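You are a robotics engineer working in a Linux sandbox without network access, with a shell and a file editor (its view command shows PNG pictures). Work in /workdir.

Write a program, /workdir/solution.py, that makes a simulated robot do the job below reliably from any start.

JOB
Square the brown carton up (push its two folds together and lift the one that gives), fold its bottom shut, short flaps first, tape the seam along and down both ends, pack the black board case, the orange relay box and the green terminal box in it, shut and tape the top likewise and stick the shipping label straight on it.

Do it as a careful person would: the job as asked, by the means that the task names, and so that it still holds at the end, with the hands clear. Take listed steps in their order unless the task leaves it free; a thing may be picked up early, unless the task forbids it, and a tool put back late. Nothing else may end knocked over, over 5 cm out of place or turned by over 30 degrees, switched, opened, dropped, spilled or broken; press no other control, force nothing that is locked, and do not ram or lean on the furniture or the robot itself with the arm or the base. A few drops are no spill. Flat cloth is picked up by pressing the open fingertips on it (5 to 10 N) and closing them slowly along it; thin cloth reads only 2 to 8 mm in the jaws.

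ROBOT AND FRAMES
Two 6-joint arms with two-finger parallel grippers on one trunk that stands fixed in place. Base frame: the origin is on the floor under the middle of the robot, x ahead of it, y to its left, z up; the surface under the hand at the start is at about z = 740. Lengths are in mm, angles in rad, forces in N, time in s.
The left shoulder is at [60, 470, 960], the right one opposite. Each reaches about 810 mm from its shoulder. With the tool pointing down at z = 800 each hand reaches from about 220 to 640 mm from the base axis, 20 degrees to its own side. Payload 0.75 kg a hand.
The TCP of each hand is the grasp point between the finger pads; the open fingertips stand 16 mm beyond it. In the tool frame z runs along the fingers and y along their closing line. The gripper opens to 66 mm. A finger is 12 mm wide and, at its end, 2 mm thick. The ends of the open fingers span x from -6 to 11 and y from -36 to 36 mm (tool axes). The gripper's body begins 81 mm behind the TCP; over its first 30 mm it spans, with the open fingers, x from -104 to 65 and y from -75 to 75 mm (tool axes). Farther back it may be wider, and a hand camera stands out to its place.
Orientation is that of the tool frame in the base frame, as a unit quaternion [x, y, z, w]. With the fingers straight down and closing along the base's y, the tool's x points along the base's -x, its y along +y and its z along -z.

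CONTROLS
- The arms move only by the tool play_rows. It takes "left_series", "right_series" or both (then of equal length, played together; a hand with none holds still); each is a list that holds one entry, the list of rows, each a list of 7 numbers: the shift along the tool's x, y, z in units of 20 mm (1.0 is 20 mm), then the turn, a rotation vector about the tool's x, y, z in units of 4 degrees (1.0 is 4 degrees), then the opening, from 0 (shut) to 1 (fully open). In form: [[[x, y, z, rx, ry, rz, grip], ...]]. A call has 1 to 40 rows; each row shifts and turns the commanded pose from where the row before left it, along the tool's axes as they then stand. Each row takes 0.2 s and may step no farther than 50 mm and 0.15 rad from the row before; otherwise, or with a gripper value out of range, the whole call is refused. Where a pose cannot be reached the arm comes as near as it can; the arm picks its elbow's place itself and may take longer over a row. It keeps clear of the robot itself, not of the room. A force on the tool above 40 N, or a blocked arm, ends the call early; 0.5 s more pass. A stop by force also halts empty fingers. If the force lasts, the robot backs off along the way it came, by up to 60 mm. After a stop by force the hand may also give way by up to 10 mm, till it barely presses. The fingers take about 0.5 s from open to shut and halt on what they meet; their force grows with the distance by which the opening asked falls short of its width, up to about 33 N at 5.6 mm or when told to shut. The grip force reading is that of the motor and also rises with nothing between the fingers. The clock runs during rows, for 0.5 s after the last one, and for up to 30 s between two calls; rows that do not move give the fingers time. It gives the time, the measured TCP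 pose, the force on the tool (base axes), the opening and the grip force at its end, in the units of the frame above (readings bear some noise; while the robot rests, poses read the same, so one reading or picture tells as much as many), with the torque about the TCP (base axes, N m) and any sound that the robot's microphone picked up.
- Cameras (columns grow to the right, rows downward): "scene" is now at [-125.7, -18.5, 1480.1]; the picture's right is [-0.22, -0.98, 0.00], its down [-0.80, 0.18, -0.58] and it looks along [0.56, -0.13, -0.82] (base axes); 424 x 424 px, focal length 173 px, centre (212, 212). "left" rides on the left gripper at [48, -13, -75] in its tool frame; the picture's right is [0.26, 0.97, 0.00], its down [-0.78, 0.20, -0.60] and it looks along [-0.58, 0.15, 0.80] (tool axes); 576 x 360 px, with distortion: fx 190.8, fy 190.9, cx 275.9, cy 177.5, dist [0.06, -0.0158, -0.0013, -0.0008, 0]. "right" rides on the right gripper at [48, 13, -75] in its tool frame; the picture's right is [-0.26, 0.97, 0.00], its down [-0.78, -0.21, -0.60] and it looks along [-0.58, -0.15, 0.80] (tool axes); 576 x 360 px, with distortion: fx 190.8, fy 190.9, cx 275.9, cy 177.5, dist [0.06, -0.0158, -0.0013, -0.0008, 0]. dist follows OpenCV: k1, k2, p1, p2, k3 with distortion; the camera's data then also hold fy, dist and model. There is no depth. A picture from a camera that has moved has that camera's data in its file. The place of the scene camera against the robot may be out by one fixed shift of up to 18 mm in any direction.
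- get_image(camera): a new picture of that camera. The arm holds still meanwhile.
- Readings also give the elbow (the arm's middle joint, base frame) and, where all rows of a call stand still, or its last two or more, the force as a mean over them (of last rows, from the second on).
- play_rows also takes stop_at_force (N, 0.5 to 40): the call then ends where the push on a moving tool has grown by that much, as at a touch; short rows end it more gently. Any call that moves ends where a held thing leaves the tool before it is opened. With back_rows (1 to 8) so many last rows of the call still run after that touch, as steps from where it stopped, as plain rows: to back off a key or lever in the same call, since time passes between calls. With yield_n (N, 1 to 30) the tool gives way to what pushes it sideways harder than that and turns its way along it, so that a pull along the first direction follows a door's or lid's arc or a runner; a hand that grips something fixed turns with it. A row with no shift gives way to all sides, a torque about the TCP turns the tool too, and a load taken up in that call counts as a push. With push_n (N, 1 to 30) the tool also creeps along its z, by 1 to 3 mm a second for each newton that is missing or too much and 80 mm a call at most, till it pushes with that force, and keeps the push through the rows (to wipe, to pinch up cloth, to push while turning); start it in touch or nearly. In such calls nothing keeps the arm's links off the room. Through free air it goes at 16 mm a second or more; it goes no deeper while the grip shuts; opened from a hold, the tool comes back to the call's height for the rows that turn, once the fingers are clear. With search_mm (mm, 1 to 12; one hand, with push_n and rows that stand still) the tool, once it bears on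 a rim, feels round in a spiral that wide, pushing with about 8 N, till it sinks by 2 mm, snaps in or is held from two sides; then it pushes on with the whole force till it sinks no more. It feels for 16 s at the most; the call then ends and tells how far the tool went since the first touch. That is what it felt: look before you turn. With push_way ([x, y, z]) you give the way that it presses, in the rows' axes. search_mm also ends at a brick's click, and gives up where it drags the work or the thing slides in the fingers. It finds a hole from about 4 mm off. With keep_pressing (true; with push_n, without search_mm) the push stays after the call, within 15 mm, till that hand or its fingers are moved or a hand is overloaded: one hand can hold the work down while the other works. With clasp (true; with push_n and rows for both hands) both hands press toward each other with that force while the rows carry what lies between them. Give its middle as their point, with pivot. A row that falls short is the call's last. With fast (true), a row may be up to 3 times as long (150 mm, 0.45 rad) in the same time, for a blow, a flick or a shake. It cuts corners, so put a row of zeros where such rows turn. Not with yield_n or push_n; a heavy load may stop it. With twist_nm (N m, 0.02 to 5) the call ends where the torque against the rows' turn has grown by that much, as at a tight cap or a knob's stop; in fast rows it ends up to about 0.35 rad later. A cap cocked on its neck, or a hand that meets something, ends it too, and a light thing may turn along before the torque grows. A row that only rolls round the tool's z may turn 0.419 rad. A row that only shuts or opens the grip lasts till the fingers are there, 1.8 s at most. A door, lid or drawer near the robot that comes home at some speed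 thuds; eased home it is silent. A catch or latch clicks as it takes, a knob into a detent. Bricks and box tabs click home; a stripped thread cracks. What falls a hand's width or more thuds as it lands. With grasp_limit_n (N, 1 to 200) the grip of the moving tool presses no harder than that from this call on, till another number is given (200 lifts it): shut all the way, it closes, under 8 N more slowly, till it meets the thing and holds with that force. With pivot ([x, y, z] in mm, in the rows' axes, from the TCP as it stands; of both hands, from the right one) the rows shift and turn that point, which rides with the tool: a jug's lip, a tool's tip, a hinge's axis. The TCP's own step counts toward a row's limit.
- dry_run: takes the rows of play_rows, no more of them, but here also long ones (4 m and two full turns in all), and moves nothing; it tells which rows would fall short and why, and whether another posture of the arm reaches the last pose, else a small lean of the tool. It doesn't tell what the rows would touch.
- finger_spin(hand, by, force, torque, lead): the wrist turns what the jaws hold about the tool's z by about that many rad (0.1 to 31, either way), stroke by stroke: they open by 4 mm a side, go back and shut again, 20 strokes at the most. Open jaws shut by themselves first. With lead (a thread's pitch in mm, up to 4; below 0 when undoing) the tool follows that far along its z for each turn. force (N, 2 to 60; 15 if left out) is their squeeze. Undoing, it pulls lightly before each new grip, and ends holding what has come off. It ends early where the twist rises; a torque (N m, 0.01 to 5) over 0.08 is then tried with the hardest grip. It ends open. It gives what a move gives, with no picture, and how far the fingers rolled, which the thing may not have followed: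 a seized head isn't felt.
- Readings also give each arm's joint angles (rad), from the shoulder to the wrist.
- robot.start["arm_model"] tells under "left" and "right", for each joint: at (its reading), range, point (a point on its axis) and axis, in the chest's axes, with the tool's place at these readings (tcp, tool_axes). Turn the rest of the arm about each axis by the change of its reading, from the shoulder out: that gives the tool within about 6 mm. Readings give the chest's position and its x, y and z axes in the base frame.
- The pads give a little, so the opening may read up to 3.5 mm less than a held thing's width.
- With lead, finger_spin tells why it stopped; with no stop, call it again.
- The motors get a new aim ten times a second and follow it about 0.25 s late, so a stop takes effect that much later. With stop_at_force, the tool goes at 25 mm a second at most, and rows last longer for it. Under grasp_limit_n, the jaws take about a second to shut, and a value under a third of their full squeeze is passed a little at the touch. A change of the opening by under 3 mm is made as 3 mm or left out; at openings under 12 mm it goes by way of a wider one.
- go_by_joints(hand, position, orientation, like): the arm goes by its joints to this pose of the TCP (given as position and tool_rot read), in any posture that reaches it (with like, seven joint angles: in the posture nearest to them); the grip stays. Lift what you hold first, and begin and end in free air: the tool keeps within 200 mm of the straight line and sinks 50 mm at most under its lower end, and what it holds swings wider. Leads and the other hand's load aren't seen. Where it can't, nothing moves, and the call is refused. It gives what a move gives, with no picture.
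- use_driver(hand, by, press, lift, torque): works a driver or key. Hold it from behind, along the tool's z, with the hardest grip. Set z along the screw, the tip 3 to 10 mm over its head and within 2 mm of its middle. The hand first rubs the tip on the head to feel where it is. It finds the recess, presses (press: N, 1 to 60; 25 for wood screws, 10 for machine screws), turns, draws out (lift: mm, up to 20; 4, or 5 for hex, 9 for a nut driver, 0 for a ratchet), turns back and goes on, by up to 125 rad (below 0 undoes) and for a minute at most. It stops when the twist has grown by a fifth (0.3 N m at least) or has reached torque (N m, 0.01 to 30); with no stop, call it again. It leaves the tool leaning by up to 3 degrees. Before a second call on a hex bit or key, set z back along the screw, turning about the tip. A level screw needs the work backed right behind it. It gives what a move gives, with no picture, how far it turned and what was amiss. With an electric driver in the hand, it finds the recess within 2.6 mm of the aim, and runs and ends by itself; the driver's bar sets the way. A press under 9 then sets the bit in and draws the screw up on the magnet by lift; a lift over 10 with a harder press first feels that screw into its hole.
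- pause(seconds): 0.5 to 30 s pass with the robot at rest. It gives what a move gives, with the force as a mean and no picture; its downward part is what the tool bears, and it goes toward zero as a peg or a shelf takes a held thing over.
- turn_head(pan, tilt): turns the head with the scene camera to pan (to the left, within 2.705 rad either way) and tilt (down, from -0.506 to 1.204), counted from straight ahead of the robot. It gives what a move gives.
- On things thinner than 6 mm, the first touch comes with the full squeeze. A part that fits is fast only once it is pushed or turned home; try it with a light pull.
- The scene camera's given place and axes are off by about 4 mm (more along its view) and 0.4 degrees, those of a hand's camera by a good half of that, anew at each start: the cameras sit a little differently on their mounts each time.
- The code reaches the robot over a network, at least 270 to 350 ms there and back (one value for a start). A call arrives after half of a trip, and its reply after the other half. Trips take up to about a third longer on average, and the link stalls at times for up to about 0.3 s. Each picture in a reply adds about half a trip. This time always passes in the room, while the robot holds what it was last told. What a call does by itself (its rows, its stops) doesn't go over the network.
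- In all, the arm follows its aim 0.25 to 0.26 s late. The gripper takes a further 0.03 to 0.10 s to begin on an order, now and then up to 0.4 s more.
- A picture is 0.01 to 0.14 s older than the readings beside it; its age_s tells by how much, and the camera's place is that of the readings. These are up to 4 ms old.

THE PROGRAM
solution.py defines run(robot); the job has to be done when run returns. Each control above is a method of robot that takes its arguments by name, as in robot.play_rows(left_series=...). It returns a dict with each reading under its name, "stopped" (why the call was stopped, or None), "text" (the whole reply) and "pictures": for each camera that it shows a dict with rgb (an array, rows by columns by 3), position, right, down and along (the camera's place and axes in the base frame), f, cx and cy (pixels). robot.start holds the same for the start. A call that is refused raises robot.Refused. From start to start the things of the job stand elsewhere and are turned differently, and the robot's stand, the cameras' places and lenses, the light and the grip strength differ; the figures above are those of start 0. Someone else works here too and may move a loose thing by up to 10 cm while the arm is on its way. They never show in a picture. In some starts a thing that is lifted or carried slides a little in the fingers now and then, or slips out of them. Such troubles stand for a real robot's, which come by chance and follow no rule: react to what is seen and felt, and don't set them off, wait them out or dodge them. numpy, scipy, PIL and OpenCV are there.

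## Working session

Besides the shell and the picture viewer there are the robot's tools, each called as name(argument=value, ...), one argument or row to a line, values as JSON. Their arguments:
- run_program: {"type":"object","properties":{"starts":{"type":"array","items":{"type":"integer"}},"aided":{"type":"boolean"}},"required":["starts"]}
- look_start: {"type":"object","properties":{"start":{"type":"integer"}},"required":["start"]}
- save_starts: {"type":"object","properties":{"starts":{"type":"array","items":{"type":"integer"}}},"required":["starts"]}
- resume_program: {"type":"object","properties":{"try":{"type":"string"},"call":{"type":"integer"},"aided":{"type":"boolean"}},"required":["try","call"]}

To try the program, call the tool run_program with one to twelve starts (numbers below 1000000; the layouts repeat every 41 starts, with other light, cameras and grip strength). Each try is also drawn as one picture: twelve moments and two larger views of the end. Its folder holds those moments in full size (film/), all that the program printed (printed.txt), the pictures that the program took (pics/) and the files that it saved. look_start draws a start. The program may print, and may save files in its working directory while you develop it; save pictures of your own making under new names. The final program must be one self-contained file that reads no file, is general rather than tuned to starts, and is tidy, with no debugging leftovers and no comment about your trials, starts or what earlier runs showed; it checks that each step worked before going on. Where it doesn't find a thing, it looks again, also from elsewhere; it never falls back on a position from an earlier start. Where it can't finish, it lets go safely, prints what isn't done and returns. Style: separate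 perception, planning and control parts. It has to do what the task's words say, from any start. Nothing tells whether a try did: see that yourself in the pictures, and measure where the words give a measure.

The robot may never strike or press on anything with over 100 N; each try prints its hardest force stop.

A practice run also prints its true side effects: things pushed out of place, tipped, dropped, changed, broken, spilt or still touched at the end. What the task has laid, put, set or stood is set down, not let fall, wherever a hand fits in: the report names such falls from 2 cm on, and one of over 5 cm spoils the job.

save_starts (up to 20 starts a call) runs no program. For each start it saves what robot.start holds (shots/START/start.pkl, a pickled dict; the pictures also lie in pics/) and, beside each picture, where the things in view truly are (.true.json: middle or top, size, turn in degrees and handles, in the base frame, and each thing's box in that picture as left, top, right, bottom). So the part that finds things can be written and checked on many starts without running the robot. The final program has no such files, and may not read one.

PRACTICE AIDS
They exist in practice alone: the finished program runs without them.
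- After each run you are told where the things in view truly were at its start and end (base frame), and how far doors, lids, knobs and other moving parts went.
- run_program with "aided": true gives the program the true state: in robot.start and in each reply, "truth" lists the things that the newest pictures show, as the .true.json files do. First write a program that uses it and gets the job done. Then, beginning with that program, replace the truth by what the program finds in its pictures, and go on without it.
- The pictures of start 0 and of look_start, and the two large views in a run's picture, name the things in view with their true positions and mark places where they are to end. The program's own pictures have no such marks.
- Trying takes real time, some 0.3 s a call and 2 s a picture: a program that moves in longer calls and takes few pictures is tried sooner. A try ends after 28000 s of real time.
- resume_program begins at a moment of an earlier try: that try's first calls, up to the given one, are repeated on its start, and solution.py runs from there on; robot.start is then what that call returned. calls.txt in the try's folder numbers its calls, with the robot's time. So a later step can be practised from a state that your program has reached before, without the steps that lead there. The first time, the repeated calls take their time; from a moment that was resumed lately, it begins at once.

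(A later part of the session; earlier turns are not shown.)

```bash
cd /workdir && cat src/moves.py
```

```text
# ---------------------------------------------------------------- planning: the moves of each step
# A plan is a list of stages, each the arguments of one Rig.move. A first stage is reached through free air.
NO_PUSH = np.zeros(3)
LEVEL = vec(1, 1, 0)
GUN_WEIGHT = 5.5 * Z
SPLAYED = -33                                  # the angle at which the front flap stays once it has been bent out
BESIDE_GUN, BESIDE_LABEL = ((-62, 56), -40, 60, 26), ((-94, 42), 0, 45, 19)     # how the left hand steadies the carton
SLOTS = dict(zip(BOXES, ((-66, -22), (66, 22), (0, 0))))     # where along the carton a box goes, and the hand's lean there


def leaning(toward, degrees):
    """The tool's z when the hand leans that far from upright, toward a side."""
    return -np.cos(np.radians(degrees)) * Z - np.sin(np.radians(degrees)) * toward


def slanting(*leans):
    """The tool's z when the hand leans toward several sides at once, each a side and degrees."""
    return unit(-Z - sum(np.tan(np.radians(degrees)) * toward for toward, degrees in leans))


def fingertips(point, R, pressing=NO_PUSH):
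    """The tool pose with the axes R whose fingertips, pressing that way, touch the point."""
    return Pose(point - R @ (vec(2, 0, 16) + vec(6, 2, 0) * np.tanh(4 * pressing @ R)), R)


def against(waypoints, down, share=1.0):
    """The pushes with which the other hand keeps the carton in place against those of the waypoints."""
    return [-share * LEVEL * push - down * Z for _, push in waypoints]


def plan_dragging(hand, spot, start, end):
    """A hand presses on a spot of the flat carton and draws it along."""
    first, last = (resting(*place) @ spot for place in (start, end))
    home = LEVEL * (SHOULDER[hand] - (first + last) / 2)
    R = axes(leaning(unit(home), np.interp(np.linalg.norm(home), (420, 620), (15, 42))), x=SENSE[hand] * np.cross(home, Z))
    way = [fingertips(resting(*place) @ spot, R, -Z) for place in np.linspace(start, end, 5)]
    return [{hand: (way[0].shifted(70 * Z), 0)}, {hand: [way[0].shifted(14 * Z), way[0], -8 * Z], "pace": 8},
            {hand: way[1:], "pace": 10}, {hand: [NO_PUSH, way[-1].shifted(70 * Z)], "pace": 12}]


def together(plans):
    return [functools.reduce(dict.__or__, stages) for stages in zip(*plans)]


def squared(carton):
    """What squaring makes of a lying carton."""
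    return carton.but(place=place_of(resting(*carton.place) @ Pose(np.interp(carton.angle, (15, 75), (40, 0)) * X)), angle=88)


class Squaring:
    """The parts of squaring a lying carton. It only gives if its folds are pushed together at the height of their creases.

    rise is how much higher than that the right hand has to go."""

    def __init__(self, carton, rise=0.0):
        self.first, self.base, self.rise = carton.angle, resting(*carton.place), rise
        self.along, self.across = self.base.R[:, :2].T

    def fold(self, angle, side):
        shift = np.ptp(np.interp((self.first, angle), (15, 75), (0, 40)))
        return self.base @ (vec(shift + side * LENGTH / 2, 0, BOARD) + (side > 0) * WIDTH * rot(Y, -angle)[:, 0])

    def stop(self, angle, away=0, up=0):
        """The shut left hand on the bench at the left fold."""
        R = axes(leaning(-self.along, 38), x=-self.across)
        return fingertips(self.fold(angle, -1) - (2 + away) * self.along + (up - 2) * Z, R)

    def fork(self, angle, away=0, up=0, lean=30, finger=1):
        """The open right hand with its right fingertip (1) or its left one (-1) at the right fold."""
        R = axes(leaning(self.along, lean), x=-self.across)
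        tip = self.fold(angle, 1) + away * self.along + (up + self.rise - 1) * Z
        return fingertips(tip, R).shifted(-finger * np.sign(self.along @ R[:, 1]) * OPEN / 2 * R[:, 1])

    def feeling(self):
        """Both hands come down beside the folds; those of a flat carton are low enough for both to feel the bench."""
        first, flat = self.first, self.first < 6
        down = (BENCH + 2 - self.fold(first, 1)[2]) * flat
        return [dict(left=(self.stop(first, 13, 70), 0), right=(self.fork(first, 22, 70), OPEN)),
                dict(left=self.stop(first, 10, 12), right=self.fork(first, 13, down + 12), pace=12, settle=1.5),
                dict(left=(self.stop(first, 8), -4 * Z), right=(self.fork(first, 13, down), -6 * Z * flat), pace=4, rest=1)]

    def gripping(self):
        return [dict(right=(self.fork(self.first, 8), NO_PUSH), pace=4, settle=0.8),
                dict(left=(self.stop(self.first), -2 * Z), right=self.fork(self.first), pace=4)] + self.lifting((self.first,))

    def lifting(self, *stretches):
        def stage(angles):
            forces = np.interp(angles, (8, 15, 25, 35, 45, 60), (20, 16, 12, 8, 6, 5))
            downs = np.interp(angles, (8, 15, 60, 88), (-2, 0, 0, 4))
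            return dict(left=[(self.stop(a), force * self.along + min(down, 0) * Z) for a, force, down in zip(angles, forces, downs)],
                        right=[(self.fork(a), force * unit(self.fold(a, -1) - self.fold(a, 1)) - max(down, 0) * Z)
                               for a, force, down in zip(angles, forces, downs)], pace=10)

        return [stage([angle for angle in angles if angle >= self.first]) for angles in stretches if max(angles) >= self.first]

    def opening(self):
        return self.lifting((8,), (15,), (22, 30))

    def giving_up(self):
        return self.lifting((self.first,)) + [
            dict(left=(self.stop(self.first, 10), NO_PUSH), right=(self.fork(self.first, 13), NO_PUSH), pace=6)]

    def finishing(self):
        """Up to square; then the right hand presses on top, the left one leaves, and the carton is bent over and let back."""
        def pressing(angle, down, up=0):
            return self.fork(angle, -64, BOARD + 1 + up, -8, -1), -down * (Z + np.interp(angle, (88, 100), (0.2, 0)) * self.along)

        return self.lifting((35, 45, 60), (75, 88)) + [
            dict(right=[(self.fork(88, lean=3), -4.5 * self.along - 12 * Z), pressing(88, 22)], pace=10),
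            dict(left=[(self.stop(88, 10, 3), NO_PUSH), self.stop(88, 50, 8)], right=[pressing(91, 22), pressing(100, 20)], pace=8),
            dict(left=self.stop(88, 130, 200)),
            dict(right=[pressing(*point) for point in ((110, 13), (120, 10), (130, 10), (136, 17))], pace=8, rest=3),
            dict(right=[pressing(*point) for point in ((135, 6), (120, 4), (105, 1, 3), (90, 0, 12))], pace=8),
            dict(right=self.fork(88, -40, 60, 10, -1))]

    def plan(self):
        return self.feeling() + self.gripping() + self.opening() + self.finishing()


def plan_pinching(carton, along, lean, camera):
    """The right hand takes the back flap by its faces, with its camera above (1) or below (-1)."""
    flap = carton.flap(BACK, carton.upper[BACK])
    z = flap.R @ vec(-np.sin(np.radians(lean)), -np.cos(np.radians(lean)), 0)
    tool = Pose(flap @ vec(along, FLAP - 17, 0) - 16 * z, axes(z, x=camera * flap.R[:, 1]))
    return [dict(right=(tool.shifted(30 * flap.R[:, 1]).backed(20), 30)), dict(right=tool, pace=8, settle=1.5),
            dict(right=0, rest=3, holds=BOARD)]


def standing_poses(carton, goal, shares, lift):
    """The carton's poses on its way from lying to standing on its open top flaps."""
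    poses = [carton.pose.toward(goal.pose, share) for share in shares]
    for pose, tilt in zip(poses, np.radians(90 * np.array(shares))):
        pose.p[2] = BENCH + lift + BOTTOM_UP * np.sin(tilt) + (WIDTH / 2 + BOARD) * np.cos(tilt)
    return poses


def plan_standing(carton, goal):
    pinching = plan_pinching(carton, 25, 52, 1)
    grip = carton.pose.inv() @ pinching[1]["right"]

    def stage(shares, lift, pace):
        return dict(right=[pose @ grip for pose in standing_poses(carton, goal, shares, lift)], pace=pace)

    return pinching + [stage([0], 20, 6), stage(np.linspace(0.1, 0.5, 5), 20, 12), stage(np.linspace(0.6, 1, 5), 20, 12),
                       stage([1], 3, 4) | dict(holds=BOARD)]


def plan_shifting(carton, tool, goal):
    """The right hand, at tool on the back flap, takes the standing carton to the goal."""
    end = goal.pose @ carton.pose.inv() @ tool
    lift = 15 * Z * (carton.stance == BOTTOM_UP)
    return [dict(right=[(tool.shifted(lift), NO_PUSH), end.shifted(lift), end], pace=8, turn=2, holds=BOARD)]


def on_flap(carton, side, fold, out, along, R, share=0.8, outside=1):
    """Fingertips on an upper flap, `out` from its crease, and the push that bends the crease that far."""
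    flap = carton.flap(side, fold)
    pressing = outside * flap.R[:, 2]
    moment = share * (350 if side in (LEFT, RIGHT) else 520) * np.clip(outside * fold / 12, 0, 1)
    return fingertips(flap @ vec(along, out, -outside * BOARD / 2), R, pressing), moment / out * pressing


def from_end(carton, side, lean):
    outward = -carton.wall(side).R[:, 2]
    return axes(leaning(outward, lean), x=outward)


SHORT_FOLDS = (((0, 62, 1), (12, 62, 1), (30, 62, 1)), ((45, 60, 0.8), (60, 58, 0.8)), ((80, 52, 0.7), (97, 49, 0.6)))


def pulled_square(held):
    """The standing carton once its back flap has been drawn sideways and out; else the left flap would jam."""
    place = place_of(held.pose @ Pose(-WIDTH / 2 * np.cos(np.radians(held.angle)) * X))
    return held.but(place=place, angle=90, upper=(0, 0, -7 if held.stance == UPRIGHT else min(held.upper[BACK], 0), 0))


def plan_straddling(held, holder):
    """The right hand, at holder on the back flap, pulls the carton square; the left one pinches that flap to feel where it is."""
    carton = pulled_square(held)
    before, flap = (state.flap(BACK, state.upper[BACK]) for state in (held, carton))
    tool = fingertips(flap @ vec(-70, FLAP - 15, 0), from_end(carton, LEFT, 48))
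    return [dict(left=(tool.shifted(35 * Z), 34)), dict(right=(flap @ before.inv() @ holder, -4 * Z), pace=4, turn=3),
            dict(left=tool, pace=8), dict(left=0, rest=2, holds=BOARD)]


def plan_left_flap(carton, miss=0.0):
    """The left hand, astride the back flap, which it has felt to be miss farther back, folds the left flap in and takes the hold over.

    It pushes close to the back wall, as a push farther from it would shear a carton with an open bottom."""
    def at(fold, out, share):
        return on_flap(carton, LEFT, fold, out, (WIDTH + BOARD) / 2 + miss, from_end(carton, LEFT, 48), share)

    ready, ways = at(-24, 62, 0)[0], [[at(*fold) for fold in folds] for folds in SHORT_FOLDS]
    above = ready.shifted(42 * Z)
    return ([dict(left=40 if carton.stance == UPRIGHT else 27, rest=1),
             dict(left=[above.shifted(55 * carton.pose.R[:, 0]), above, ready], pace=10)]
            + [dict(left=way, right=against(way, 4), pace=8, within=20) for way in ways]
            + [dict(left=at(88.5, 51, 0.35), pace=8), dict(left=0, rest=2, holds=BOARD), dict(right=(30, NO_PUSH), rest=1)])


def sprung(carton):
    """The carton as its upper flaps spring back when the hands leave them."""
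    front, right, back, left = carton.upper
    short = 88 if front > 40 else 45
    return carton.but(upper=(min(front, 48), min(right, short), 48 if back > 42 else min(back, 10), min(left, short)))


def leaned_flap(carton, tool, fold):
    """Where a tool that pinches the upright back flap is when that has been folded so far."""
    return carton.flap(BACK, fold) @ carton.flap(BACK, 0).inv() @ tool


def plan_right_flap(carton, holder):
    """The right hand folds the right flap in; the left one, at holder, leans the back flap over both short ones."""
    def at(fold, out, share):
        return on_flap(carton, RIGHT, fold, out, np.interp(fold, (20, 70), (-15, 10)), from_end(carton, RIGHT, 45), share)

    ways = [[at(*fold) for fold in folds] for folds in SHORT_FOLDS]
    return ([dict(right=(at(-22, 62, 0)[0], 0))] + [dict(right=way, left=against(way, 7), pace=8, within=24) for way in ways]
            + [dict(left=[(leaned_flap(carton, holder, fold), -7 * Z) for fold in (10, 20, 30, 38)], turn=3),
               dict(right=(ways[-1][-1][0].backed(90), NO_PUSH), pace=12)])


def plan_front_flap(carton, holder):
    """The right hand folds the front flap down and keeps it there; the left one makes way, then lets go of the back flap."""
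    outward, rightward = -carton.wall(FRONT).R[:, 2], carton.pose.R[:, 0]

    def stage(*folds):
        way = []
        for fold, out, lean, share in folds:
            z = slanting((outward, lean), (rightward, 40))
            way.append(on_flap(carton, FRONT, fold, out, -35, axes(z, y=np.cross(z, rightward)), share))
        return dict(right=way, left=against(way, 7), pace=8)

    ready, upright = stage((-20, 62, 25, 0))["right"][0][0], [leaned_flap(carton, holder, fold) for fold in (-10, -20, -32)]
    splay = SPLAYED * (carton.stance == UPRIGHT)
    return [dict(right=(ready.shifted(splay * (0.2 * Z - 1.3 * outward)), 0)), dict(right=ready, pace=8),
            stage((0, 62, 25, 1), (12, 62, 25, 1), (30, 62, 25, 1), (42, 60, 22, 0.8)), dict(left=upright, turn=3),
            stage((60, 58, 18, 0.8), (75, 55, 12, 0.8), (90, 52, 8, 0.8)),
            dict(right=-15 * Z, left=NO_PUSH), dict(left=26, rest=1), dict(left=upright[-1].backed(80), pace=12)]


def astride_seam(carton, fold):
    """The open left hand with one fingertip on the back flap; when that is down, the other is on the front flap."""
    flap, out = carton.flap(BACK, fold), np.interp(fold, (20, 45, 70, 90), (60, 55, 48, 42.6))
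    R = from_end(carton, LEFT, 45)
    return (Pose(flap @ vec(-55, out, -BOARD / 2) - 34 * carton.pose.R[:, 1] - R @ vec(8, 0, 16), R),
            416 / out * np.clip((fold - 15) / 25, 0, 1) * flap.R[:, 2])


def plan_back_flap(carton):
    """The left hand folds the back flap down and holds both long flaps."""
    ready = astride_seam(carton, min(5, carton.upper[BACK] - 10))[0]
    ways = [[astride_seam(carton, fold) for fold in folds] for folds in ((20, 35, 50), (65, 80, 90))]
    return ([dict(left=(ready.shifted(40 * Z), OPEN)), dict(left=ready, pace=10, within=9), dict(left=ready, settle=1.5)]
            + [dict(left=way, right=against(way, 15, 0.5), pace=8) for way in ways] + [dict(left=-22 * Z, right=-5 * Z)])


def plan_holding(carton):
    """The left hand presses both long flaps down, which have been folded before."""
    tool = astride_seam(carton, 90)[0]
    return [dict(left=(tool.shifted(85 * Z), OPEN)), dict(left=(tool.shifted(25 * Z), -12 * Z), pace=6),
            dict(left=(tool, -22 * Z), pace=6)]


def plan_steadying(carton, spot, heading, lean, force):
    """The shut left hand presses on a spot of the shut carton's top."""
    R = axes(leaning(carton.pose.R @ rot(Z, heading) @ -X, lean), x=-Z)
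    tool = fingertips(carton.top @ vec(*spot, 0), R, -Z)
    return [dict(left=(tool.shifted(30 * Z), 0)), dict(left=tool, pace=6), dict(left=-force * Z)]


def gun_raised(gun, roll, pitch=0, yaw=0):
    """The gun rolled up on the edge of its side plate, then raised and swung about its nose."""
    return gun.turned(rot(Z, yaw) @ rot(gun.R[:, 1], pitch) @ rot(gun.R[:, 0], roll), gun @ vec(141, -62, 0))


def plan_gun_grasp(gun, roll, grip=GUN_GRIP):
    tool = gun @ grip
    tool = tool.turned(rot(gun.R[:, 0], roll), tool.p).shifted(0.3 * max(roll - 6, 0) * Z)
    return [dict(right=(tool.backed(70), 42)), dict(right=tool.backed(8), pace=10, settle=1.5), dict(right=tool, pace=5),
            dict(right=0, rest=3, holds=22)]


def plan_gun_sliding(gun, goal):
    grasp = plan_gun_grasp(gun, 0, GUN_GRIP @ Pose(R=rot(Z, 180)))
    end = goal @ gun.inv() @ grasp[2]["right"]
    return grasp + [dict(right=(end, 2 * Z), pace=8, turn=2, holds=22), dict(right=(42, NO_PUSH), rest=2),
                    dict(right=end.backed(70), pace=12)]


def gun_over(roller, way, pitch):
    """The gun on edge with its roller at that point, going that way; its nose points back (0), down (90) or ahead (180)."""
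    nose = leaning(way, 90 - pitch)
    R = np.column_stack([nose, np.cross(np.cross(Z, way), nose), np.cross(Z, way)])
    return Pose(roller - R @ ROLLER, R)


def roller_at(carton, grip, s, z, pitch, push=(0, 0), lead=0):
    """The waypoint for the roller s along the seam, leftward, and z above it; lead makes up for the grip's give."""
    way = -carton.pose.R[:, 0]
    tool = gun_over(carton.top.p + s * way + z * Z, way, pitch) @ grip
    return tool.turned(rot(np.cross(Z, way), -lead), tool.p), GUN_WEIGHT + push[0] * way + push[1] * Z


def plan_gun_lifting(gun, carton):
    """The gun would pivot in the fingers by its weight; so its nose stays on the bench till it stands on edge and hangs steeply."""
    raising = [gun_raised(gun, *angles) @ GUN_GRIP for angles in ((20,), (45,), (60,), (68, 12, -20), (78, 28, -40))]
    carrying = [roller_at(carton, GUN_GRIP, *point) for point in ((-220, 10, 100), (-150, 60, 95))]
    return [dict(right=[(tool, 3 * Z) for tool in raising], turn=4),
            dict(right=[(raising[-1].shifted(40 * Z), GUN_WEIGHT)] + carrying, holds=22)]


def plan_gun_laying(gun, carton, roll):
    """The way back from above the carton, to lay the gun down at its place."""
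    raising, carrying = (stage["right"][::-1] for stage in plan_gun_lifting(gun, carton))
    tool = gun @ GUN_GRIP
    tool = tool.turned(rot(gun.R[:, 0], roll), tool.p).shifted(0.7 * roll * Z)
    return [dict(right=carrying, holds=22), dict(right=raising[0], pace=5), dict(right=raising[1:] + [(tool, NO_PUSH)], turn=4),
            dict(right=42, rest=2), dict(right=tool.backed(70), pace=12)]


def plan_rolling(carton, grip, legs, rise=0.0, down=22):
    """Take the roller through some lists of points, raised by so much, while the left hand holds the carton down and against it."""
    ways = [[roller_at(carton, grip, s, z + rise, *rest) for s, z, *rest in leg] for leg in legs]
    return [dict(right=way, left=against(way, down), pace=6, turn=3, holds=22) for way in ways]


def tape_strokes():
    """The roller's strokes, each as its way there through the air and its legs; the last way takes it off over the blade.

    The fingers can hold the gun only on its way down an end. So one strip goes from the top down the right end,
    and the other overlaps it along the whole seam and goes down the left end. The stroke that has no way goes on
    from the one before, once the left hand has made room for it."""
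    def down(way, *points):
        z, pitch = points[0]
        first, *rest = [(124 * way, z, pitch, (-8 * way, -3.4), -2 * way) for z, pitch in points]
        return [[(138 * way, z + 2, pitch), (127 * way, z + 2, pitch), first], rest[:2], rest[2:]]

    def along(pitch, lead, start, *stops):
        way = np.sign(stops[0] - start)
        return [[(start, 22, pitch), (start, 13, pitch, (0, -3), lead / 2), (start, 10, pitch, (0, -12), lead)],
                *([(s, 10, 84 + 20 * way, (1.5 + 4.5 * way, -12))] for s in stops)]

    return [([(-50, 40, 76), (-50, 22, 76)], along(76, 0, -50, -64, -88)),
            ([(-92, 20, 68), (-125, 20, 100), (-136, 5, 130), (-138, -9, 142)], down(-1, (-11, 142), (-17, 142), (-32, 142), (-45, 142))),
            ([(-136, -40, 142), (-136, 5, 125), (-128, 24, 110), (-104, 22, 98)], along(98, -2, -104, -90, -58, -27, 5)),
            ([], along(98, -2, -9, 5, 34, 62, 86, 98)),
            ([(100, 20, 100), (125, 20, 70), (136, 5, 40), (138, -13, 22)], down(1, (-15, 22), (-21, 22), (-32, 24), (-47, 27))),
            ([(135, -44, 40), (190, -48, 70), (240, -40, 88), (200, 50, 80), (100, 70, 85)], [])]


def turning_pose(carton, goal, share, lift):
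    """The carton on its way over: the axes that it has when upright."""
    tilt, level = np.pi * share, resting(*carton.place).toward(resting(*goal.place), min(1, 2.5 * share))
    height = (BOTTOM_UP if share < 0.5 else UPRIGHT) * abs(np.cos(tilt)) + (WIDTH / 2 + BOARD) * np.sin(tilt)
    return level @ Pose((lift + height) * Z, rot(X, 180 * (1 + share)))


def clasping(stage, carrying):
    """Both hands close in on the carton's ends, lift it, go through the stages that carry it, set it down and leave.

    stage makes a stage from shares of the way, the lift, the hands' push and their gap to the carton."""
    return ([stage([0], 25, 0, 30), stage([0], 0, 0, 15, settle=1.5), stage([0], 0, 0, pace=6), stage([0], 0), stage([0], 15, pace=6)]
            + [stage(shares, 15, pace=10, turn=3) for shares in carrying]
            + [stage([1], 1, pace=4), stage([1], 1, 0), stage([1], 25, 0, 30, pace=8), stage([1], 90, 0, 40)])


def plan_turning(carton, goal):
    """Clasp the carton and turn it over."""
    def stage(shares, lift, push=10, gap=0, **manner):
        for hand in HANDS:
            manner[hand] = []
            for share in shares:
                hold = turning_pose(carton, goal, share, lift) @ Pose(12 * Z, rot(X, 20 * (hand == "left")))
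                inward, tilt = -SENSE[hand] * hold.R[:, 0], np.radians(14 * (2 * share - 1))
                R = axes(np.cos(tilt) * inward - np.sin(tilt) * hold.R[:, 2], x=-hold.R[:, 2])
                manner[hand].append((fingertips(hold.p - (LENGTH / 2 + BOARD + gap) * inward, R, inward), OPEN, push * inward))
        return manner

    return clasping(stage, np.linspace(0.05, 1, 20).reshape(4, 5))


def plan_carrying(carton, goal):
    """Clasp the shut carton from above and carry it to the goal. The fingers' narrow sides would slip, so their backs bear on it."""
    def stage(shares, lift, push=10, gap=0, **manner):
        for hand, side in zip(HANDS, (LEFT, RIGHT)):
            manner[hand] = []
            for held in (carton.but(place=carton.place + share * (goal.place - carton.place)) for share in shares):
                wall = held.wall(side)
                inward, R = wall.R[:, 2], axes(leaning(-wall.R[:, 2], 32), x=-held.pose.R[:, 1])
                manner[hand].append((fingertips(wall @ vec(0, 12 + lift, -BOARD / 2 - gap), R, inward), 0, push * inward))
        return manner

    return clasping(stage, [np.linspace(0.2, 1, 5)])


def plan_splaying(carton):
    """While the right hand holds the back flap, the left one bends the front flap out, which makes room for packing."""
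    inward = carton.wall(FRONT).R[:, 2]
    R = axes(slanting((inward, 5), (-carton.pose.R[:, 0], 46)), x=-inward)

    def way(*folds):
        return [on_flap(carton, FRONT, fold, 62, 45, R, share, -1) for fold, share in folds]

    ready = way((0, 0))[0][0].shifted(18 * inward)
    ways = [way((0, 1), (-12, 1), (-24, 1)), way((-36, 1), (-48, 1)), way((-60, 1)), way((-50, 0.4), (-35, 0), (-15, 0))]
    return ([dict(left=(ready.shifted(40 * Z), 0)), dict(left=ready, pace=10)]
            + [dict(left=points, right=against(points, 6), pace=6) for points in ways]
            + [dict(left=ways[-1][-1][0].shifted(50 * Z), right=NO_PUSH)])


def box_grip(end, lean, camera, offset, height=10):
    """The tool's pose on a box: leaning toward an end, its camera on that side (1) or the other, offset away from that end."""
    return fingertips(vec(-end * offset, 0, height), axes(leaning(end * X, lean), x=camera * end * X))


def packing_grip(box, end):
    return box_grip(end, 22, 1, box.size[0] / 2 - 16, 12)


def plan_picking(hand, box, pose, grip):
    tool = pose @ grip
    return [{hand: (tool.shifted(65 * Z), OPEN)}, {hand: tool.shifted(28 * Z), "pace": 10, "settle": 1.5},
            {hand: tool, "pace": 6, "within": 7}, {hand: 0, "rest": 2, "holds": box.size[1]},
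            {hand: (tool.shifted(50 * Z), 1.5 * Z), "pace": 10, "holds": box.size[1]}]


def plan_placing(hand, box, pose, grip):
    tool = pose @ grip
    return [{hand: tool.shifted(50 * Z)}, {hand: tool.shifted(12 * Z), "pace": 10, "settle": 1.5, "holds": box.size[1]},
            {hand: tool, "pace": 4}, {hand: (OPEN, NO_PUSH), "rest": 2}, {hand: tool.shifted(65 * Z)}]


def in_carton(carton, box, grip, x, lean, lift):
    """The pose of a box that lies across the carton, x along it and rolled by lean, with the fingers near the front wall."""
    pose = Pose((0, box.size[0] / 2 - 63, 0), rot(Z, 90 * np.sign(grip.R[0, 0])))
    pose = pose.turned(rot(Y, -lean), pose @ grip @ vec(2, 0, 16))
    lowest = points_on(placed(pose, box.hull))[:, 2].min()
    return carton.pose @ pose.shifted(vec(x, 0, lift - lowest + SUNK + BOARD / 2 - HEIGHT / 2))


def plan_packing(carton, box, grip):
    (x, lean), width = SLOTS[box.name], box.size[1]
    above, inside, *down = (in_carton(carton, box, grip, share * x, tilt * lean, lift) @ grip
                            for share, tilt, lift in ((0, 0, 190), (0, 0, 45), (0.5, 0.8, 25), (1, 1, 10), (1, 1, 2)))
    return [dict(right=(above, 1.5 * Z)), dict(right=inside, pace=10, holds=width), dict(right=down[:2], pace=6, turn=3),
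            dict(right=down[2], pace=4), dict(right=(width + 12, NO_PUSH), rest=3), dict(right=down[2].backed(28), pace=6),
            dict(right=[inside, above], pace=12)]


def label_grip(pitch, turn):
    """The tool's pose on the label's end, fingers above and below; the hand comes from turn degrees to the left."""
    R = rot(Y, pitch) @ rot(Z, -turn) @ axes(X, x=Y)
    return fingertips(vec(14 - LABEL.size[0] / 2, 0, 0), R)


def plan_label_taking(feeder, turn):
    label = feeder @ LABEL_ON_FEEDER
    tool, out = label @ label_grip(15, turn), -label.R[:, 0]
    return [dict(left=(tool.backed(45), 24)), dict(left=tool.backed(20), pace=8, settle=1.5), dict(left=tool, pace=6),
            dict(left=0, rest=3), dict(left=tool.shifted(40 * out + 12 * Z), pace=5),
            dict(left=[tool.shifted(70 * out + 55 * Z), tool.shifted(70 * out + 110 * Z)], pace=8)]


def label_goal(carton):
    return carton.top @ Pose(30 * Y)


def over_label(label, s, z, opening, force=0):
    """The right hand's fingertips z above the laid label and s along it."""
    return fingertips(label @ vec(s, 0, z), axes(leaning(label.R[:, 0], 35), x=label.R[:, 0])), opening, -force * Z


def plan_label_laying(label, turn):
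    """The left hand lays the label from its drooping end on; the right one holds it while the left one slips out."""
    def held(s, z, pitch):
        return (label @ label_grip(pitch, turn)).shifted(label.R @ vec(s, 0, z))

    return ([dict(left=(held(14, 75, 15), 0), right=over_label(label, 105, 55, 50))]
            + [dict(left=held(*point), pace=5) for point in ((13, 48, 15), (7, 30, 18), (2, 15, 21), (0, 3, 23))]
            + [dict(right=[over_label(label, 40, 20, 50), over_label(label, 40, 0, 50), over_label(label, 40, 0, 50, 6)], pace=6),
               dict(right=[over_label(label, 40, 8, 50), over_label(label, 5, 12, 50), over_label(label, 5, 0, 50, 6)], pace=6),
               dict(left=(held(0, 9, 23), 12), rest=2), dict(left=held(0, 11, 23).shifted(-35 * label.R[:, 0]), pace=4),
               dict(left=held(-80, 60, 23)), dict(right=over_label(label, 5, 25, 50))])


def plan_label_pressing(label):
    """The right hand draws its fingertips over the whole label."""
    strokes = [dict(right=[over_label(label, -52, 12, opening), over_label(label, -52, 0, opening, 6),
                           over_label(label, 52, 0, opening, 6), over_label(label, 52, 12, opening)], pace=8) for opening in (64, 36, 10)]
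    return [dict(right=over_label(label, 5, 25, 50))] + strokes + [dict(right=over_label(label, 80, 70, OPEN))]
```

```bash
cd /workdir && cat src/job.py
```

```text
# ---------------------------------------------------------------- control: the job
class Job:
    """The steps of the job. Each looks first, so that it can be tried again from whatever state a failure has left."""

    def __init__(self, robot):
        self.rig, self.world = Rig(robot), World()
        self.eyes, self.hands = Eyes(self.rig, self.world), Hands(self.rig, self.world)
        self.left, self.right = self.rig.arms.values()
        self.layout = None
        self.gun_home = self.gun_rest = None       # where the gun belongs, and where it rests while the job lasts
        self.gun_roll = 0
        self.fold_rise = 2.0                       # how far above the right fold's crease to aim; lower, the carton tilts as a whole
        self.rise = 0.0                            # how much higher than thought the roller has felt the carton's top to be
        self.taken_from = None                     # where the box in a hand came from
        self.label_turn = None                     # the left hand's turn on the label while it holds that

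    def steps(self):
        return ([("find the carton and learn the arms", self.calibrate), ("find the other things", self.survey),
                 ("square the carton up", self.square_up), ("stand it bottom up", self.stand_up),
                 ("fold its bottom shut", self.shut), ("tape its bottom", self.tape), ("turn it over", self.turn_over),
                 ("open it wide", self.open_wide)] + [(f"pack the {name}", functools.partial(self.pack, name)) for name in BOXES]
                + [("fold its top shut", self.shut), ("tape its top", self.tape), ("put the tape gun back", self.put_gun_back),
                   ("stick the label on", self.stick_label), ("clear the hands", lambda: self.hands.park(*HANDS))])

    def run(self):
        steps = self.steps()
        for index, (_, step) in enumerate(steps):
            try:
                self.persist(step, "right", "left")
            except Trouble:
                return print("Not done:", "; ".join(what for what, _ in steps[index:]))
        print("The carton is packed, taped and labelled.")

    def persist(self, action, *hands, tries=4):
        """Try an action till it works; after each failure these hands let go and withdraw, one that holds the carton last."""
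        for left in reversed(range(tries)):
            try:
                return action()
            except Trouble as trouble:
                print("Trouble:", trouble)
                hands = sorted(hands, key=lambda hand: self.rig.arms[hand].holds(BOARD))
                for way_out, hand in itertools.chain(*(((self.unload, hand), (self.hands.back_off, hand)) for hand in hands),
                                                     ((self.hands.park, hand) for hand in hands)):
                    with contextlib.suppress(Trouble):
                        way_out(hand)
                if not left:
                    raise

    def unload(self, hand):
        """Set down what a hand still holds."""
        shape, grip = self.world.loads.get(hand, (None, None))
        if shape is GUN and self.right.gap > 12:
            for rise in (90, 40, 0):
                with contextlib.suppress(Trouble):
                    self.rig.move(right=(self.right.target.shifted(rise * Z), GUN_WEIGHT), pace=8)
                    return self.lay_gun_down()
        elif isinstance(shape, Box) and self.rig.arms[hand].holds(shape.size[1]):
            self.rig.move(**{hand: self.rig.arms[hand].target.shifted(50 * Z)}, pace=10)
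            self.set_box_down(hand, shape, self.taken_from)

    # ---- looking for things
    def find(self, name, spot, hands):
        """Look till spot(view) has found it: with the scene camera, again with these hands out of the way, then with theirs."""
        if spot(self.rig.look("scene")):
            return
        self.hands.park(*hands)
        if spot(self.rig.look("scene")):
            return
        for hand in hands:
            for aside in (0, 250, 450):
                middle = vec(450, -100 - SENSE[hand] * aside, BENCH)
                if (self.hands.point_camera(hand, middle + lattice((-130, 130, 2), (-130, 130, 2), (0, 0, 1)), middle + vec(-60, 0, 330))
                        and spot(self.rig.look(hand))):
                    return self.hands.park(hand)
            self.hands.park(hand)
        raise Trouble(f"the {name} is not to be seen")

    def idle(self):
        """The hands that neither hold nor press anything."""
        return [hand for hand, arm in self.rig.arms.items()
                if not (hand in self.world.loads or arm.push.any() or arm.gap > arm.opening + 1)]

    def find_thing(self, shape):
        self.find(shape.name, lambda view: self.eyes.thing(view, shape), self.idle())
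        return self.world.places[shape]

    def find_box(self, name):
        """Find a box, and give the shape in which it lies. A lost one may lie any way up, which only a close look tells."""
        if box := self.world.box(name):
            with contextlib.suppress(Trouble):
                self.find_thing(box)
                return box
            del self.world.places[box]
        self.find(name, lambda view: self.eyes.thing(view, *BOXES[name]), self.idle())
        box = self.world.box(name)
        pose = self.world.places[box]
        for hand in sorted(self.idle(), key=lambda hand: SENSE[hand] * (pose.p[1] + 60)):
            if self.hands.point_camera(hand, pose @ points_on(box.hull), pose @ (210 * Z)):
                seen = self.eyes.thing(self.rig.look(hand), *BOXES[name])
                self.hands.park(hand)
                if seen:
                    break
        return self.world.box(name)

    def find_carton(self, *guesses, give=5.0):
        guesses = guesses or [self.world.carton]
        self.world.carton = guesses[0]
        self.find("carton", lambda view: self.eyes.carton(view, guesses, give), self.idle())
        return self.world.carton

    def find_lying(self, likeliest):
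        return self.find_carton(likeliest, *(likeliest.but(angle=angle) for angle in (30, 2, 60, 80, 15, 45, 100)), give=8)

    def find_flaps(self):
        """Find the standing carton, whose upper flaps have sprung back as far as they have been folded."""
        carton = sprung(self.world.carton)
        front, right, _, left = carton.upper
        return self.find_carton(carton, *(carton.but(upper=(front, right, back, left)) for back in (5, 48) if front > 40))

    def aim(self, planner, look):
        """Go to where a plan begins and look again, till what it is for is seen where the plan has it. Gives the plan."""
        plan = planner()
        for _ in range(4):
            self.hands.approach(plan)
            look()
            plan = planner()
            if all(self.rig.arms[hand].target.near(course(plan, hand)[0][0], 20, 12) for hand in HANDS if hand in plan[0]):
                return plan
        raise Trouble("a thing does not stay in its place")

    def aim_at(self, shape, hand, planner):
        return self.aim(lambda: planner(self.world.places[shape]), lambda: self.eyes.closely(shape, hand) or self.find_thing(shape))

    def aim_at_carton(self, planner):
        return self.aim(lambda: planner(self.world.carton), self.find_carton)

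    def calibrate(self):
        self.hands.park(*HANDS)
        self.find("flat carton", self.eyes.flat_carton, HANDS)
        views = self.eyes.views(["scene"], Carton)
        for hand in HANDS:
            for q in calibration_postures(hand, self.world.carton, self.hands.obstacles(hand)):
                self.hands.travel(hand, q, margin=50, rest=1)
                views += self.eyes.views([hand], Carton)
            self.hands.park(hand)
        self.eyes.calibrate(views)

    def survey(self):
        self.find_carton()
        for shape in [FEEDER, GUN] + [shapes[0] for shapes in reversed(BOXES.values())]:
            self.find_thing(shape)
        self.hands.park(*HANDS)
        self.eyes.bench()
        self.layout = Layout(self.world)

    # ---- small things
    def pick_box(self, hand, box, grip):
        """Take a box with that grip, or the same from its other end if it has been turned."""
        first = self.world.places[box]

        def planner(pose):
            self.taken_from = pose @ Pose(R=rot(Z, 180 * int(pose.R[:, 0] @ first.R[:, 0] < 0)))
            if pose.gap(first)[0] > 12 and grasp_merit(hand, self.taken_from @ grip, self.world.blocks(box)) < -0.5:
                raise Trouble(f"the {box.name} is out of the {hand} hand's reach")
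            return plan_picking(hand, box, self.taken_from, grip)

        plan = self.aim_at(box, hand, planner)
        self.layout.caution += 5
        self.hands.perform(plan[:3])
        self.layout.caution = 0.0
        self.hands.perform(plan[3:])
        self.world.loads[hand] = box, grip
        del self.world.places[box]

    def set_box_down(self, hand, box, goal):
        self.hands.run(plan_placing(hand, box, goal, self.world.loads[hand][1]))
        del self.world.loads[hand]
        self.world.places[box] = goal

    def nudge(self, box):
        pose, (plan, goal) = self.world.places[box], self.layout.choose_nudge(box)
        self.hands.approach(plan)
        if self.find_thing(box).gap(pose)[0] < 10:
            self.hands.perform(plan[1:])
            self.world.places[box] = goal
        self.hands.park(*self.idle())

    def move_box(self, name, choose_move, good):
        """Move a box, from hand to hand if need be, till its place is good. Gives its shape."""
        for _ in range(6):
            box = self.find_box(name)
            pose = self.world.places[box]
            if good(box, pose):
                return box
            if not pick_merit(box, pose, self.layout.beside(box)):
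                self.nudge(box)
                continue
            move = choose_move(box)
            if move is None:
                break
            hand, grip, goal = move
            self.pick_box(hand, box, grip)
            self.set_box_down(hand, box, goal)
            self.hands.park(hand)
        raise Crowded(f"there is no good place for the {name}")

    def make_room(self, cloud):
        """Move the gun and the boxes out of a cloud of points."""
        if room_for(GUN, self.find_thing(GUN), cloud) < 12:
            self.slide_gun(self.layout.choose_gun_rest(self.world.places[GUN], np.vstack([cloud, self.layout.taken])))
        for name in sorted(filter(self.world.box, BOXES), key=lambda name: -self.world.places[self.world.box(name)].p[1]):
            self.persist(lambda: self.move_box(name, lambda box: self.layout.choose_parking(box, cloud),
                                               lambda box, pose: room_for(box, pose, cloud) > 10), *HANDS, tries=3)

    def grasp_gun(self, planner):
        """The plan for a move of the gun, with the hand at its beginning."""
        plan = self.aim_at(GUN, "right", planner)
        self.gun_home = self.gun_home or self.world.places[GUN]
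        return plan

    def slide_gun(self, goal):
        for _ in range(3):
            if self.find_thing(GUN).near(goal, 15, 6):
                return
            self.hands.perform(self.grasp_gun(lambda gun: plan_gun_sliding(gun, goal)))
            self.world.places[GUN] = goal
            self.hands.park("right")
        raise Trouble("the tape gun does not slide to its place")

    def take_gun(self):
        self.slide_gun(self.layout.choose_gun_rest(self.find_thing(GUN), self.layout.taken))
        self.gun_roll, _ = choose_gun_roll(self.world.places[GUN], self.world.carton)
        plan = self.grasp_gun(lambda gun: plan_gun_grasp(gun, self.gun_roll) + plan_gun_lifting(gun, self.world.carton))
        self.hands.perform(plan[:-2])
        self.gun_rest = self.world.places.pop(GUN)
        self.world.loads["right"] = GUN, GUN_GRIP
        self.hands.perform(plan[-2:])

    def lay_gun_down(self):
        self.hands.perform(plan_gun_laying(self.gun_rest, self.world.carton, self.gun_roll))
        del self.world.loads["right"]
        self.world.places[GUN] = self.gun_rest

    def put_gun_back(self):
        self.slide_gun(self.gun_home)

    # ---- the carton
    def drag(self):
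        """Drag the flat carton to where it can be squared."""
        for _ in range(8):
            flat = self.find_carton()
            if self.layout.suits(flat):
                return self.make_room(squaring_sweep(flat, self.layout.work))
            plan, goal = self.layout.choose_drag(flat)
            self.make_room(low(sweep(plan), shifting_sweep(flat, flat.place, goal.place)))
            self.hands.approach(plan)
            if self.find_carton().pose.gap(flat.pose)[0] < 15:
                self.hands.perform(plan[1:])
                self.world.carton = goal
            self.hands.park(*HANDS)
        raise Trouble("the flat carton does not come to its place")

    def square_up(self):
        def planner(carton):
            if carton.angle < 10 and not self.layout.suits(carton):
                raise Trouble("the flat carton has been moved")
            return Squaring(carton).plan()

        if self.find_lying(self.world.carton).angle < 10:
            self.drag()
        if self.world.carton.angle < 76:
            self.aim_at_carton(planner)
            self.hands.perform(Squaring(self.world.carton).feeling())
            self.push_folds(Squaring(self.world.carton, self.right.miss[2] + self.fold_rise))
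            self.hands.park("left")
            self.find_lying(squared(self.world.carton))
        if abs(self.world.carton.angle - 90) > 14:
            raise Trouble(f"the carton's corner stands at {self.world.carton.angle:.0f} degrees")

    def push_folds(self, squaring):
        def excess():
            """How much farther apart than planned the hands are."""
            return self.left.pose.gap(self.right.pose)[0] - self.left.target.gap(self.right.target)[0]

        self.hands.perform(squaring.gripping())
        before = excess()
        if before < -20:
            self.fold_rise = max(self.fold_rise - 1.5, -1)
            raise Trouble("a fingertip has missed its fold")
        self.hands.perform(squaring.opening())
        if not -20 < excess() - before < 7:
            self.fold_rise = min(self.fold_rise + 1.2, 4.5)
            self.hands.perform(squaring.giving_up())
            raise Trouble("the carton does not give")
        self.hands.perform(squaring.finishing())

    def stand_up(self):
        carton = self.world.carton
        standing = carton.but(place=self.layout.work, stance=BOTTOM_UP)
        if self.find_carton(carton, standing).stance == LYING:
            self.hands.perform(self.aim_at_carton(lambda lying: plan_standing(lying, standing)))
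            if self.find_carton(standing, carton).stance == LYING:
                raise Trouble("the carton still lies")

    def bring_carton(self, place, *pinch):
        """Bring the standing carton to a place by its back flap; it is left held with that pinch."""
        taken = pinch
        for _ in range(7):
            carton = self.find_carton()
            goal = carton.but(place=place)
            if not self.right.holds(BOARD):
                taken = choose_pinch(carton, goal, pinch)
                self.hands.perform(self.aim_at_carton(lambda carton: plan_pinching(carton, *taken)))
            elif not carton.pose.near(goal.pose, 12, 4):
                self.hands.perform(plan_shifting(carton, self.right.target, goal))
                self.world.carton = goal
            elif taken != pinch:
                self.hands.back_off("right")
            else:
                return carton
        raise Trouble("the carton does not come to its place")

    def shut(self):
        """Fold the upper flaps in, the short ones first; the left hand is left pressing the long ones down."""
        def folded(**flaps):
            upper = dict(zip(("front", "right", "back", "left"), self.world.carton.upper)) | flaps
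            return self.find_carton(self.world.carton.but(angle=90, upper=tuple(upper.values())), give=2)

        if self.find_flaps().upper[BACK] > 35:
            return self.hold_shut()
        pinch = (25, 52, 1) if self.world.carton.stance == BOTTOM_UP else (20, 45, -1)
        self.fold_left_flap(self.bring_carton(self.layout.work, *pinch))
        self.hands.run(plan_right_flap(folded(left=92, back=0), self.left.target))
        self.fold_front_flap(folded(right=80, back=34))
        self.hands.run(plan_back_flap(folded(front=90, right=90, back=15)))
        self.hands.back_off("right", 90)
        folded(back=90)
        self.check_shut()

    def fold_left_flap(self, held):
        carton, plan = pulled_square(held), plan_straddling(held, self.right.target)
        self.hands.approach(plan + plan_left_flap(carton))
        self.hands.perform(plan[1:])
        self.hands.perform(plan_left_flap(carton, self.left.miss @ carton.pose.R[:, 1]))
        self.hands.back_off("right", 50)

    def fold_front_flap(self, carton):
        """If the flap meets the edge of a short one, the hands are pushed apart; pushing on would wedge a finger."""
        plan = plan_front_flap(carton, self.left.target)
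        self.hands.approach(plan)
        self.hands.perform(plan[1:3])
        if carton.stance == BOTTOM_UP and (self.left.miss - self.right.miss) @ carton.pose.R[:, 1] > 3:
            raise Trouble("the front flap jams")
        self.hands.perform(plan[3:])
        if not self.gap_covered():
            raise Trouble("the front flap is not down")

    def carry(self, place):
        """Carry the shut carton to a place."""
        self.hands.park(*HANDS)
        self.hands.perform(self.aim_at_carton(lambda carton: plan_carrying(carton, carton.but(place=place))))
        self.hands.park(*HANDS)
        self.find_carton(self.world.carton.but(place=place), self.world.carton)

    def carry_for(self, merits):
        """Carry the shut carton to a place with these merits, unless it stands at one."""
        place = self.layout.choose_place(self.world.carton, merits)
        if place is not self.world.carton.place:
            self.carry(place)

    def hold_shut(self):
        if not self.world.carton.pose.near(self.world.carton.but(place=self.layout.work).pose, 30, 8):
            self.carry(self.layout.work)
        self.hands.perform(self.aim_at_carton(plan_holding))
        self.check_shut()

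    def gap_covered(self):
        """Whether the front flap is seen to cover the gap between the short ones."""
        gap = self.world.carton.top @ lattice((-16, 24, 5), (-55, -35, 3), (0, 0, 1))
        return not self.eyes.share("scene", gap, "lit card", Carton) < 0.5

    def check_shut(self):
        if abs(self.left.miss[2]) > 15 or not self.gap_covered():
            raise Trouble("the flaps do not lie flat")

    def tape(self):
        """Tape the seam, and once more if the tape shows gaps."""
        for _ in range(2):
            self.lay_strips()
            cover = self.tape_cover()
            if cover > 0.9:
                return
        if cover < 0.6:
            raise Trouble("the tape does not cover the seam and both ends")

    def lay_strips(self):
        if not self.left.push.any():
            self.find_flaps()
            self.hold_shut()
        self.persist(self.take_gun, "right", tries=3)
        self.find_carton(self.world.carton.but(upper=SHUT_FLAPS), give=2)
        for way, legs in tape_strokes():
            if way:
                self.rise = 0.0
                self.roll([way])
            else:
                self.hands.back_off("left", 75)
                self.hands.run(plan_steadying(self.find_carton(give=2), *BESIDE_GUN))
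            if legs:
                self.make_stroke(legs, afresh=bool(way))
        self.hands.back_off("left", 75)
        self.lay_gun_down()

    def roll(self, legs):
        """Take the roller through some legs. Where it presses on the top, the soft arm tells how high that is."""
        for leg in legs:
            self.hands.perform(plan_rolling(self.world.carton, self.world.loads["right"][1], [leg], self.rise, -self.left.push[2]))
            if self.right.push[2] < -4:
                self.rise = np.clip(self.rise + 0.7 * self.right.miss[2], -9, 4)

    def make_stroke(self, legs, afresh):
        """Make a stroke with the gun, afresh or without setting it down anew; and again if no tape is heard to come off the roll."""
        for _ in range(3):
            if afresh:
                self.eyes.gun_grip()
                carton = self.world.carton
                if not (self.eyes.carton(self.rig.look("scene"), [carton], 2) and self.world.carton.pose.near(carton.pose, 25, 8)):
                    raise Trouble("the carton has slipped away")
                self.roll([legs[0][:1]])
                self.rig.settle("right")
            self.rig.heard = ""
            self.roll(legs if afresh else legs[2:])
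            if "rip" in self.rig.heard:
                return
            self.roll([legs[0][:1]])
            afresh = True
        raise Trouble("the tape does not take")

    def tape_cover(self):
        """The least share that the tape is seen to cover of the seam and of either end."""
        carton = self.find_carton(give=2)
        seam, *ends = tape_spots(carton)
        shares = [1.0, self.eyes.share("scene", seam, "tape", Carton)]
        for hand, spots in zip(HANDS, ends):
            if self.hands.point_camera(hand, spots, carton.top @ vec(240 * SENSE[hand], 0, 40)):
                shares.append(self.eyes.share(hand, spots, "tape", Carton))
        return np.nanmin(shares)

    def turn_over(self):
        if self.find_stance() == BOTTOM_UP:
            self.carry_for(self.layout.turning_merits)
            self.make_room(turning_sweep(self.world.carton))
            self.hands.perform(self.aim_at_carton(lambda carton: plan_turning(carton, turned_over(carton))))
            self.world.carton = turned_over(self.world.carton)
            if self.find_stance() == BOTTOM_UP:
                raise Trouble("the carton has not turned over")

    def find_stance(self):
        """Which way up the carton with the taped bottom stands. Its outline is the same either way, but the tape tells."""
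        self.hands.park(*HANDS)
        bottom_up = self.find_carton().but(stance=BOTTOM_UP, upper=SHUT_FLAPS)
        taped = self.eyes.share("scene", tape_spots(bottom_up)[0], "lit tape", Carton)
        if taped > 0.5:
            self.world.carton = bottom_up
        elif taped < 0.2 and self.world.carton.stance == BOTTOM_UP:
            self.world.carton = bottom_up.but(stance=UPRIGHT, upper=OPEN_FLAPS)
        return self.world.carton.stance

    def open_wide(self):
        """Bend the front flap out, and bring the carton to where the right hand can reach into it."""
        self.hands.park("left")
        if self.find_carton().upper[FRONT] > -15:
            self.hands.run(plan_splaying(self.bring_carton(self.layout.work, -30, 25, -1)))
            self.world.carton = self.world.carton.but(upper=(SPLAYED, 0, 0, 0))
            self.hands.park("left")
        if self.bring_carton(self.layout.pack, -30, 25, -1).upper[FRONT] > -15:
            raise Trouble("the front flap does not stay out")
        self.hands.back_off("right")

    def pack(self, name):
        def packing(box, pose):
            return choose_packing_grip(box, pose, self.layout.beside(box))

        def hand_over():
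            return self.move_box(name, self.layout.choose_handing, lambda box, pose: packing(box, pose)[1] > 3)

        if self.find_carton().pose.gap(self.world.carton.but(place=self.layout.pack).pose)[0] > 30:
            self.open_wide()
        if not self.world.box(name) and self.is_packed(name):
            return
        try:
            box = hand_over()
        except Crowded:
            self.make_room(handing_sweep(self.find_box(name)))
            box = hand_over()
        grip = packing(box, self.world.places[box])[0]
        self.pick_box("right", box, grip)
        self.hands.perform(self.aim_at_carton(lambda carton: plan_packing(carton, box, grip)))
        del self.world.loads["right"]
        if not self.is_packed(name) and self.eyes.thing(self.rig.look("scene"), *BOXES[name]):
            raise Trouble(f"the {name} is not in the carton")

    def is_packed(self, name):
        """Whether the right hand's camera shows a box's paint in the carton."""
        inside = self.world.carton.pose @ lattice((-102, 102, 52), (-68, 68, 35), (-18, -18, 1))
        seen = (self.hands.point_camera("right", inside[::37], self.world.carton.top @ (200 * Z))
                and self.eyes.share("right", inside, BOXES[name][0].paint) > 0.02)
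        self.hands.park("right")
        return seen

    def stick_label(self):
        if not self.label_cover() > 0.4:
            if self.label_turn is None:
                self.label_turn = self.take_label()
            self.world.loads["left"] = LABEL, label_grip(15, self.label_turn)
            self.hands.perform(self.aim_at_carton(lambda carton: plan_label_laying(label_goal(carton), self.label_turn)))
            del self.world.loads["left"]
            self.label_turn = None
        self.hands.run(plan_steadying(self.world.carton, *BESIDE_LABEL))
        self.hands.run(plan_label_pressing(label_goal(self.world.carton)))
        self.hands.back_off("left")
        if self.label_cover() < 0.6:
            raise Trouble("the label is not on the carton")

    def take_label(self):
        """Make room for the left hand at the feeder, and draw the label from it. Gives the hand's turn on it."""
        feeder = self.find_thing(FEEDER)
        self.carry_for(self.layout.label_merits)
        carton = self.world.carton
        turn, _ = choose_label_turn(feeder, carton)
        plan = self.aim(lambda: plan_label_taking(self.world.places[FEEDER], turn) + plan_label_laying(label_goal(carton), turn),
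                        lambda: self.find_thing(FEEDER))
        self.hands.perform(plan[:len(plan_label_taking(feeder, turn))])
        if self.eyes.share("left", self.left.pose @ label_grip(15, turn).inv() @ label_spots(0.4), "print") < 0.2:
            raise Trouble("there is no label in the fingers")
        return turn

    def label_cover(self):
        """The share of the label's place on the carton that shows it."""
        self.hands.park(*HANDS)
        return self.eyes.share("scene", label_goal(self.find_carton()) @ label_spots(0.75), "print", Carton)


def run(robot):
    Job(robot).run()
```

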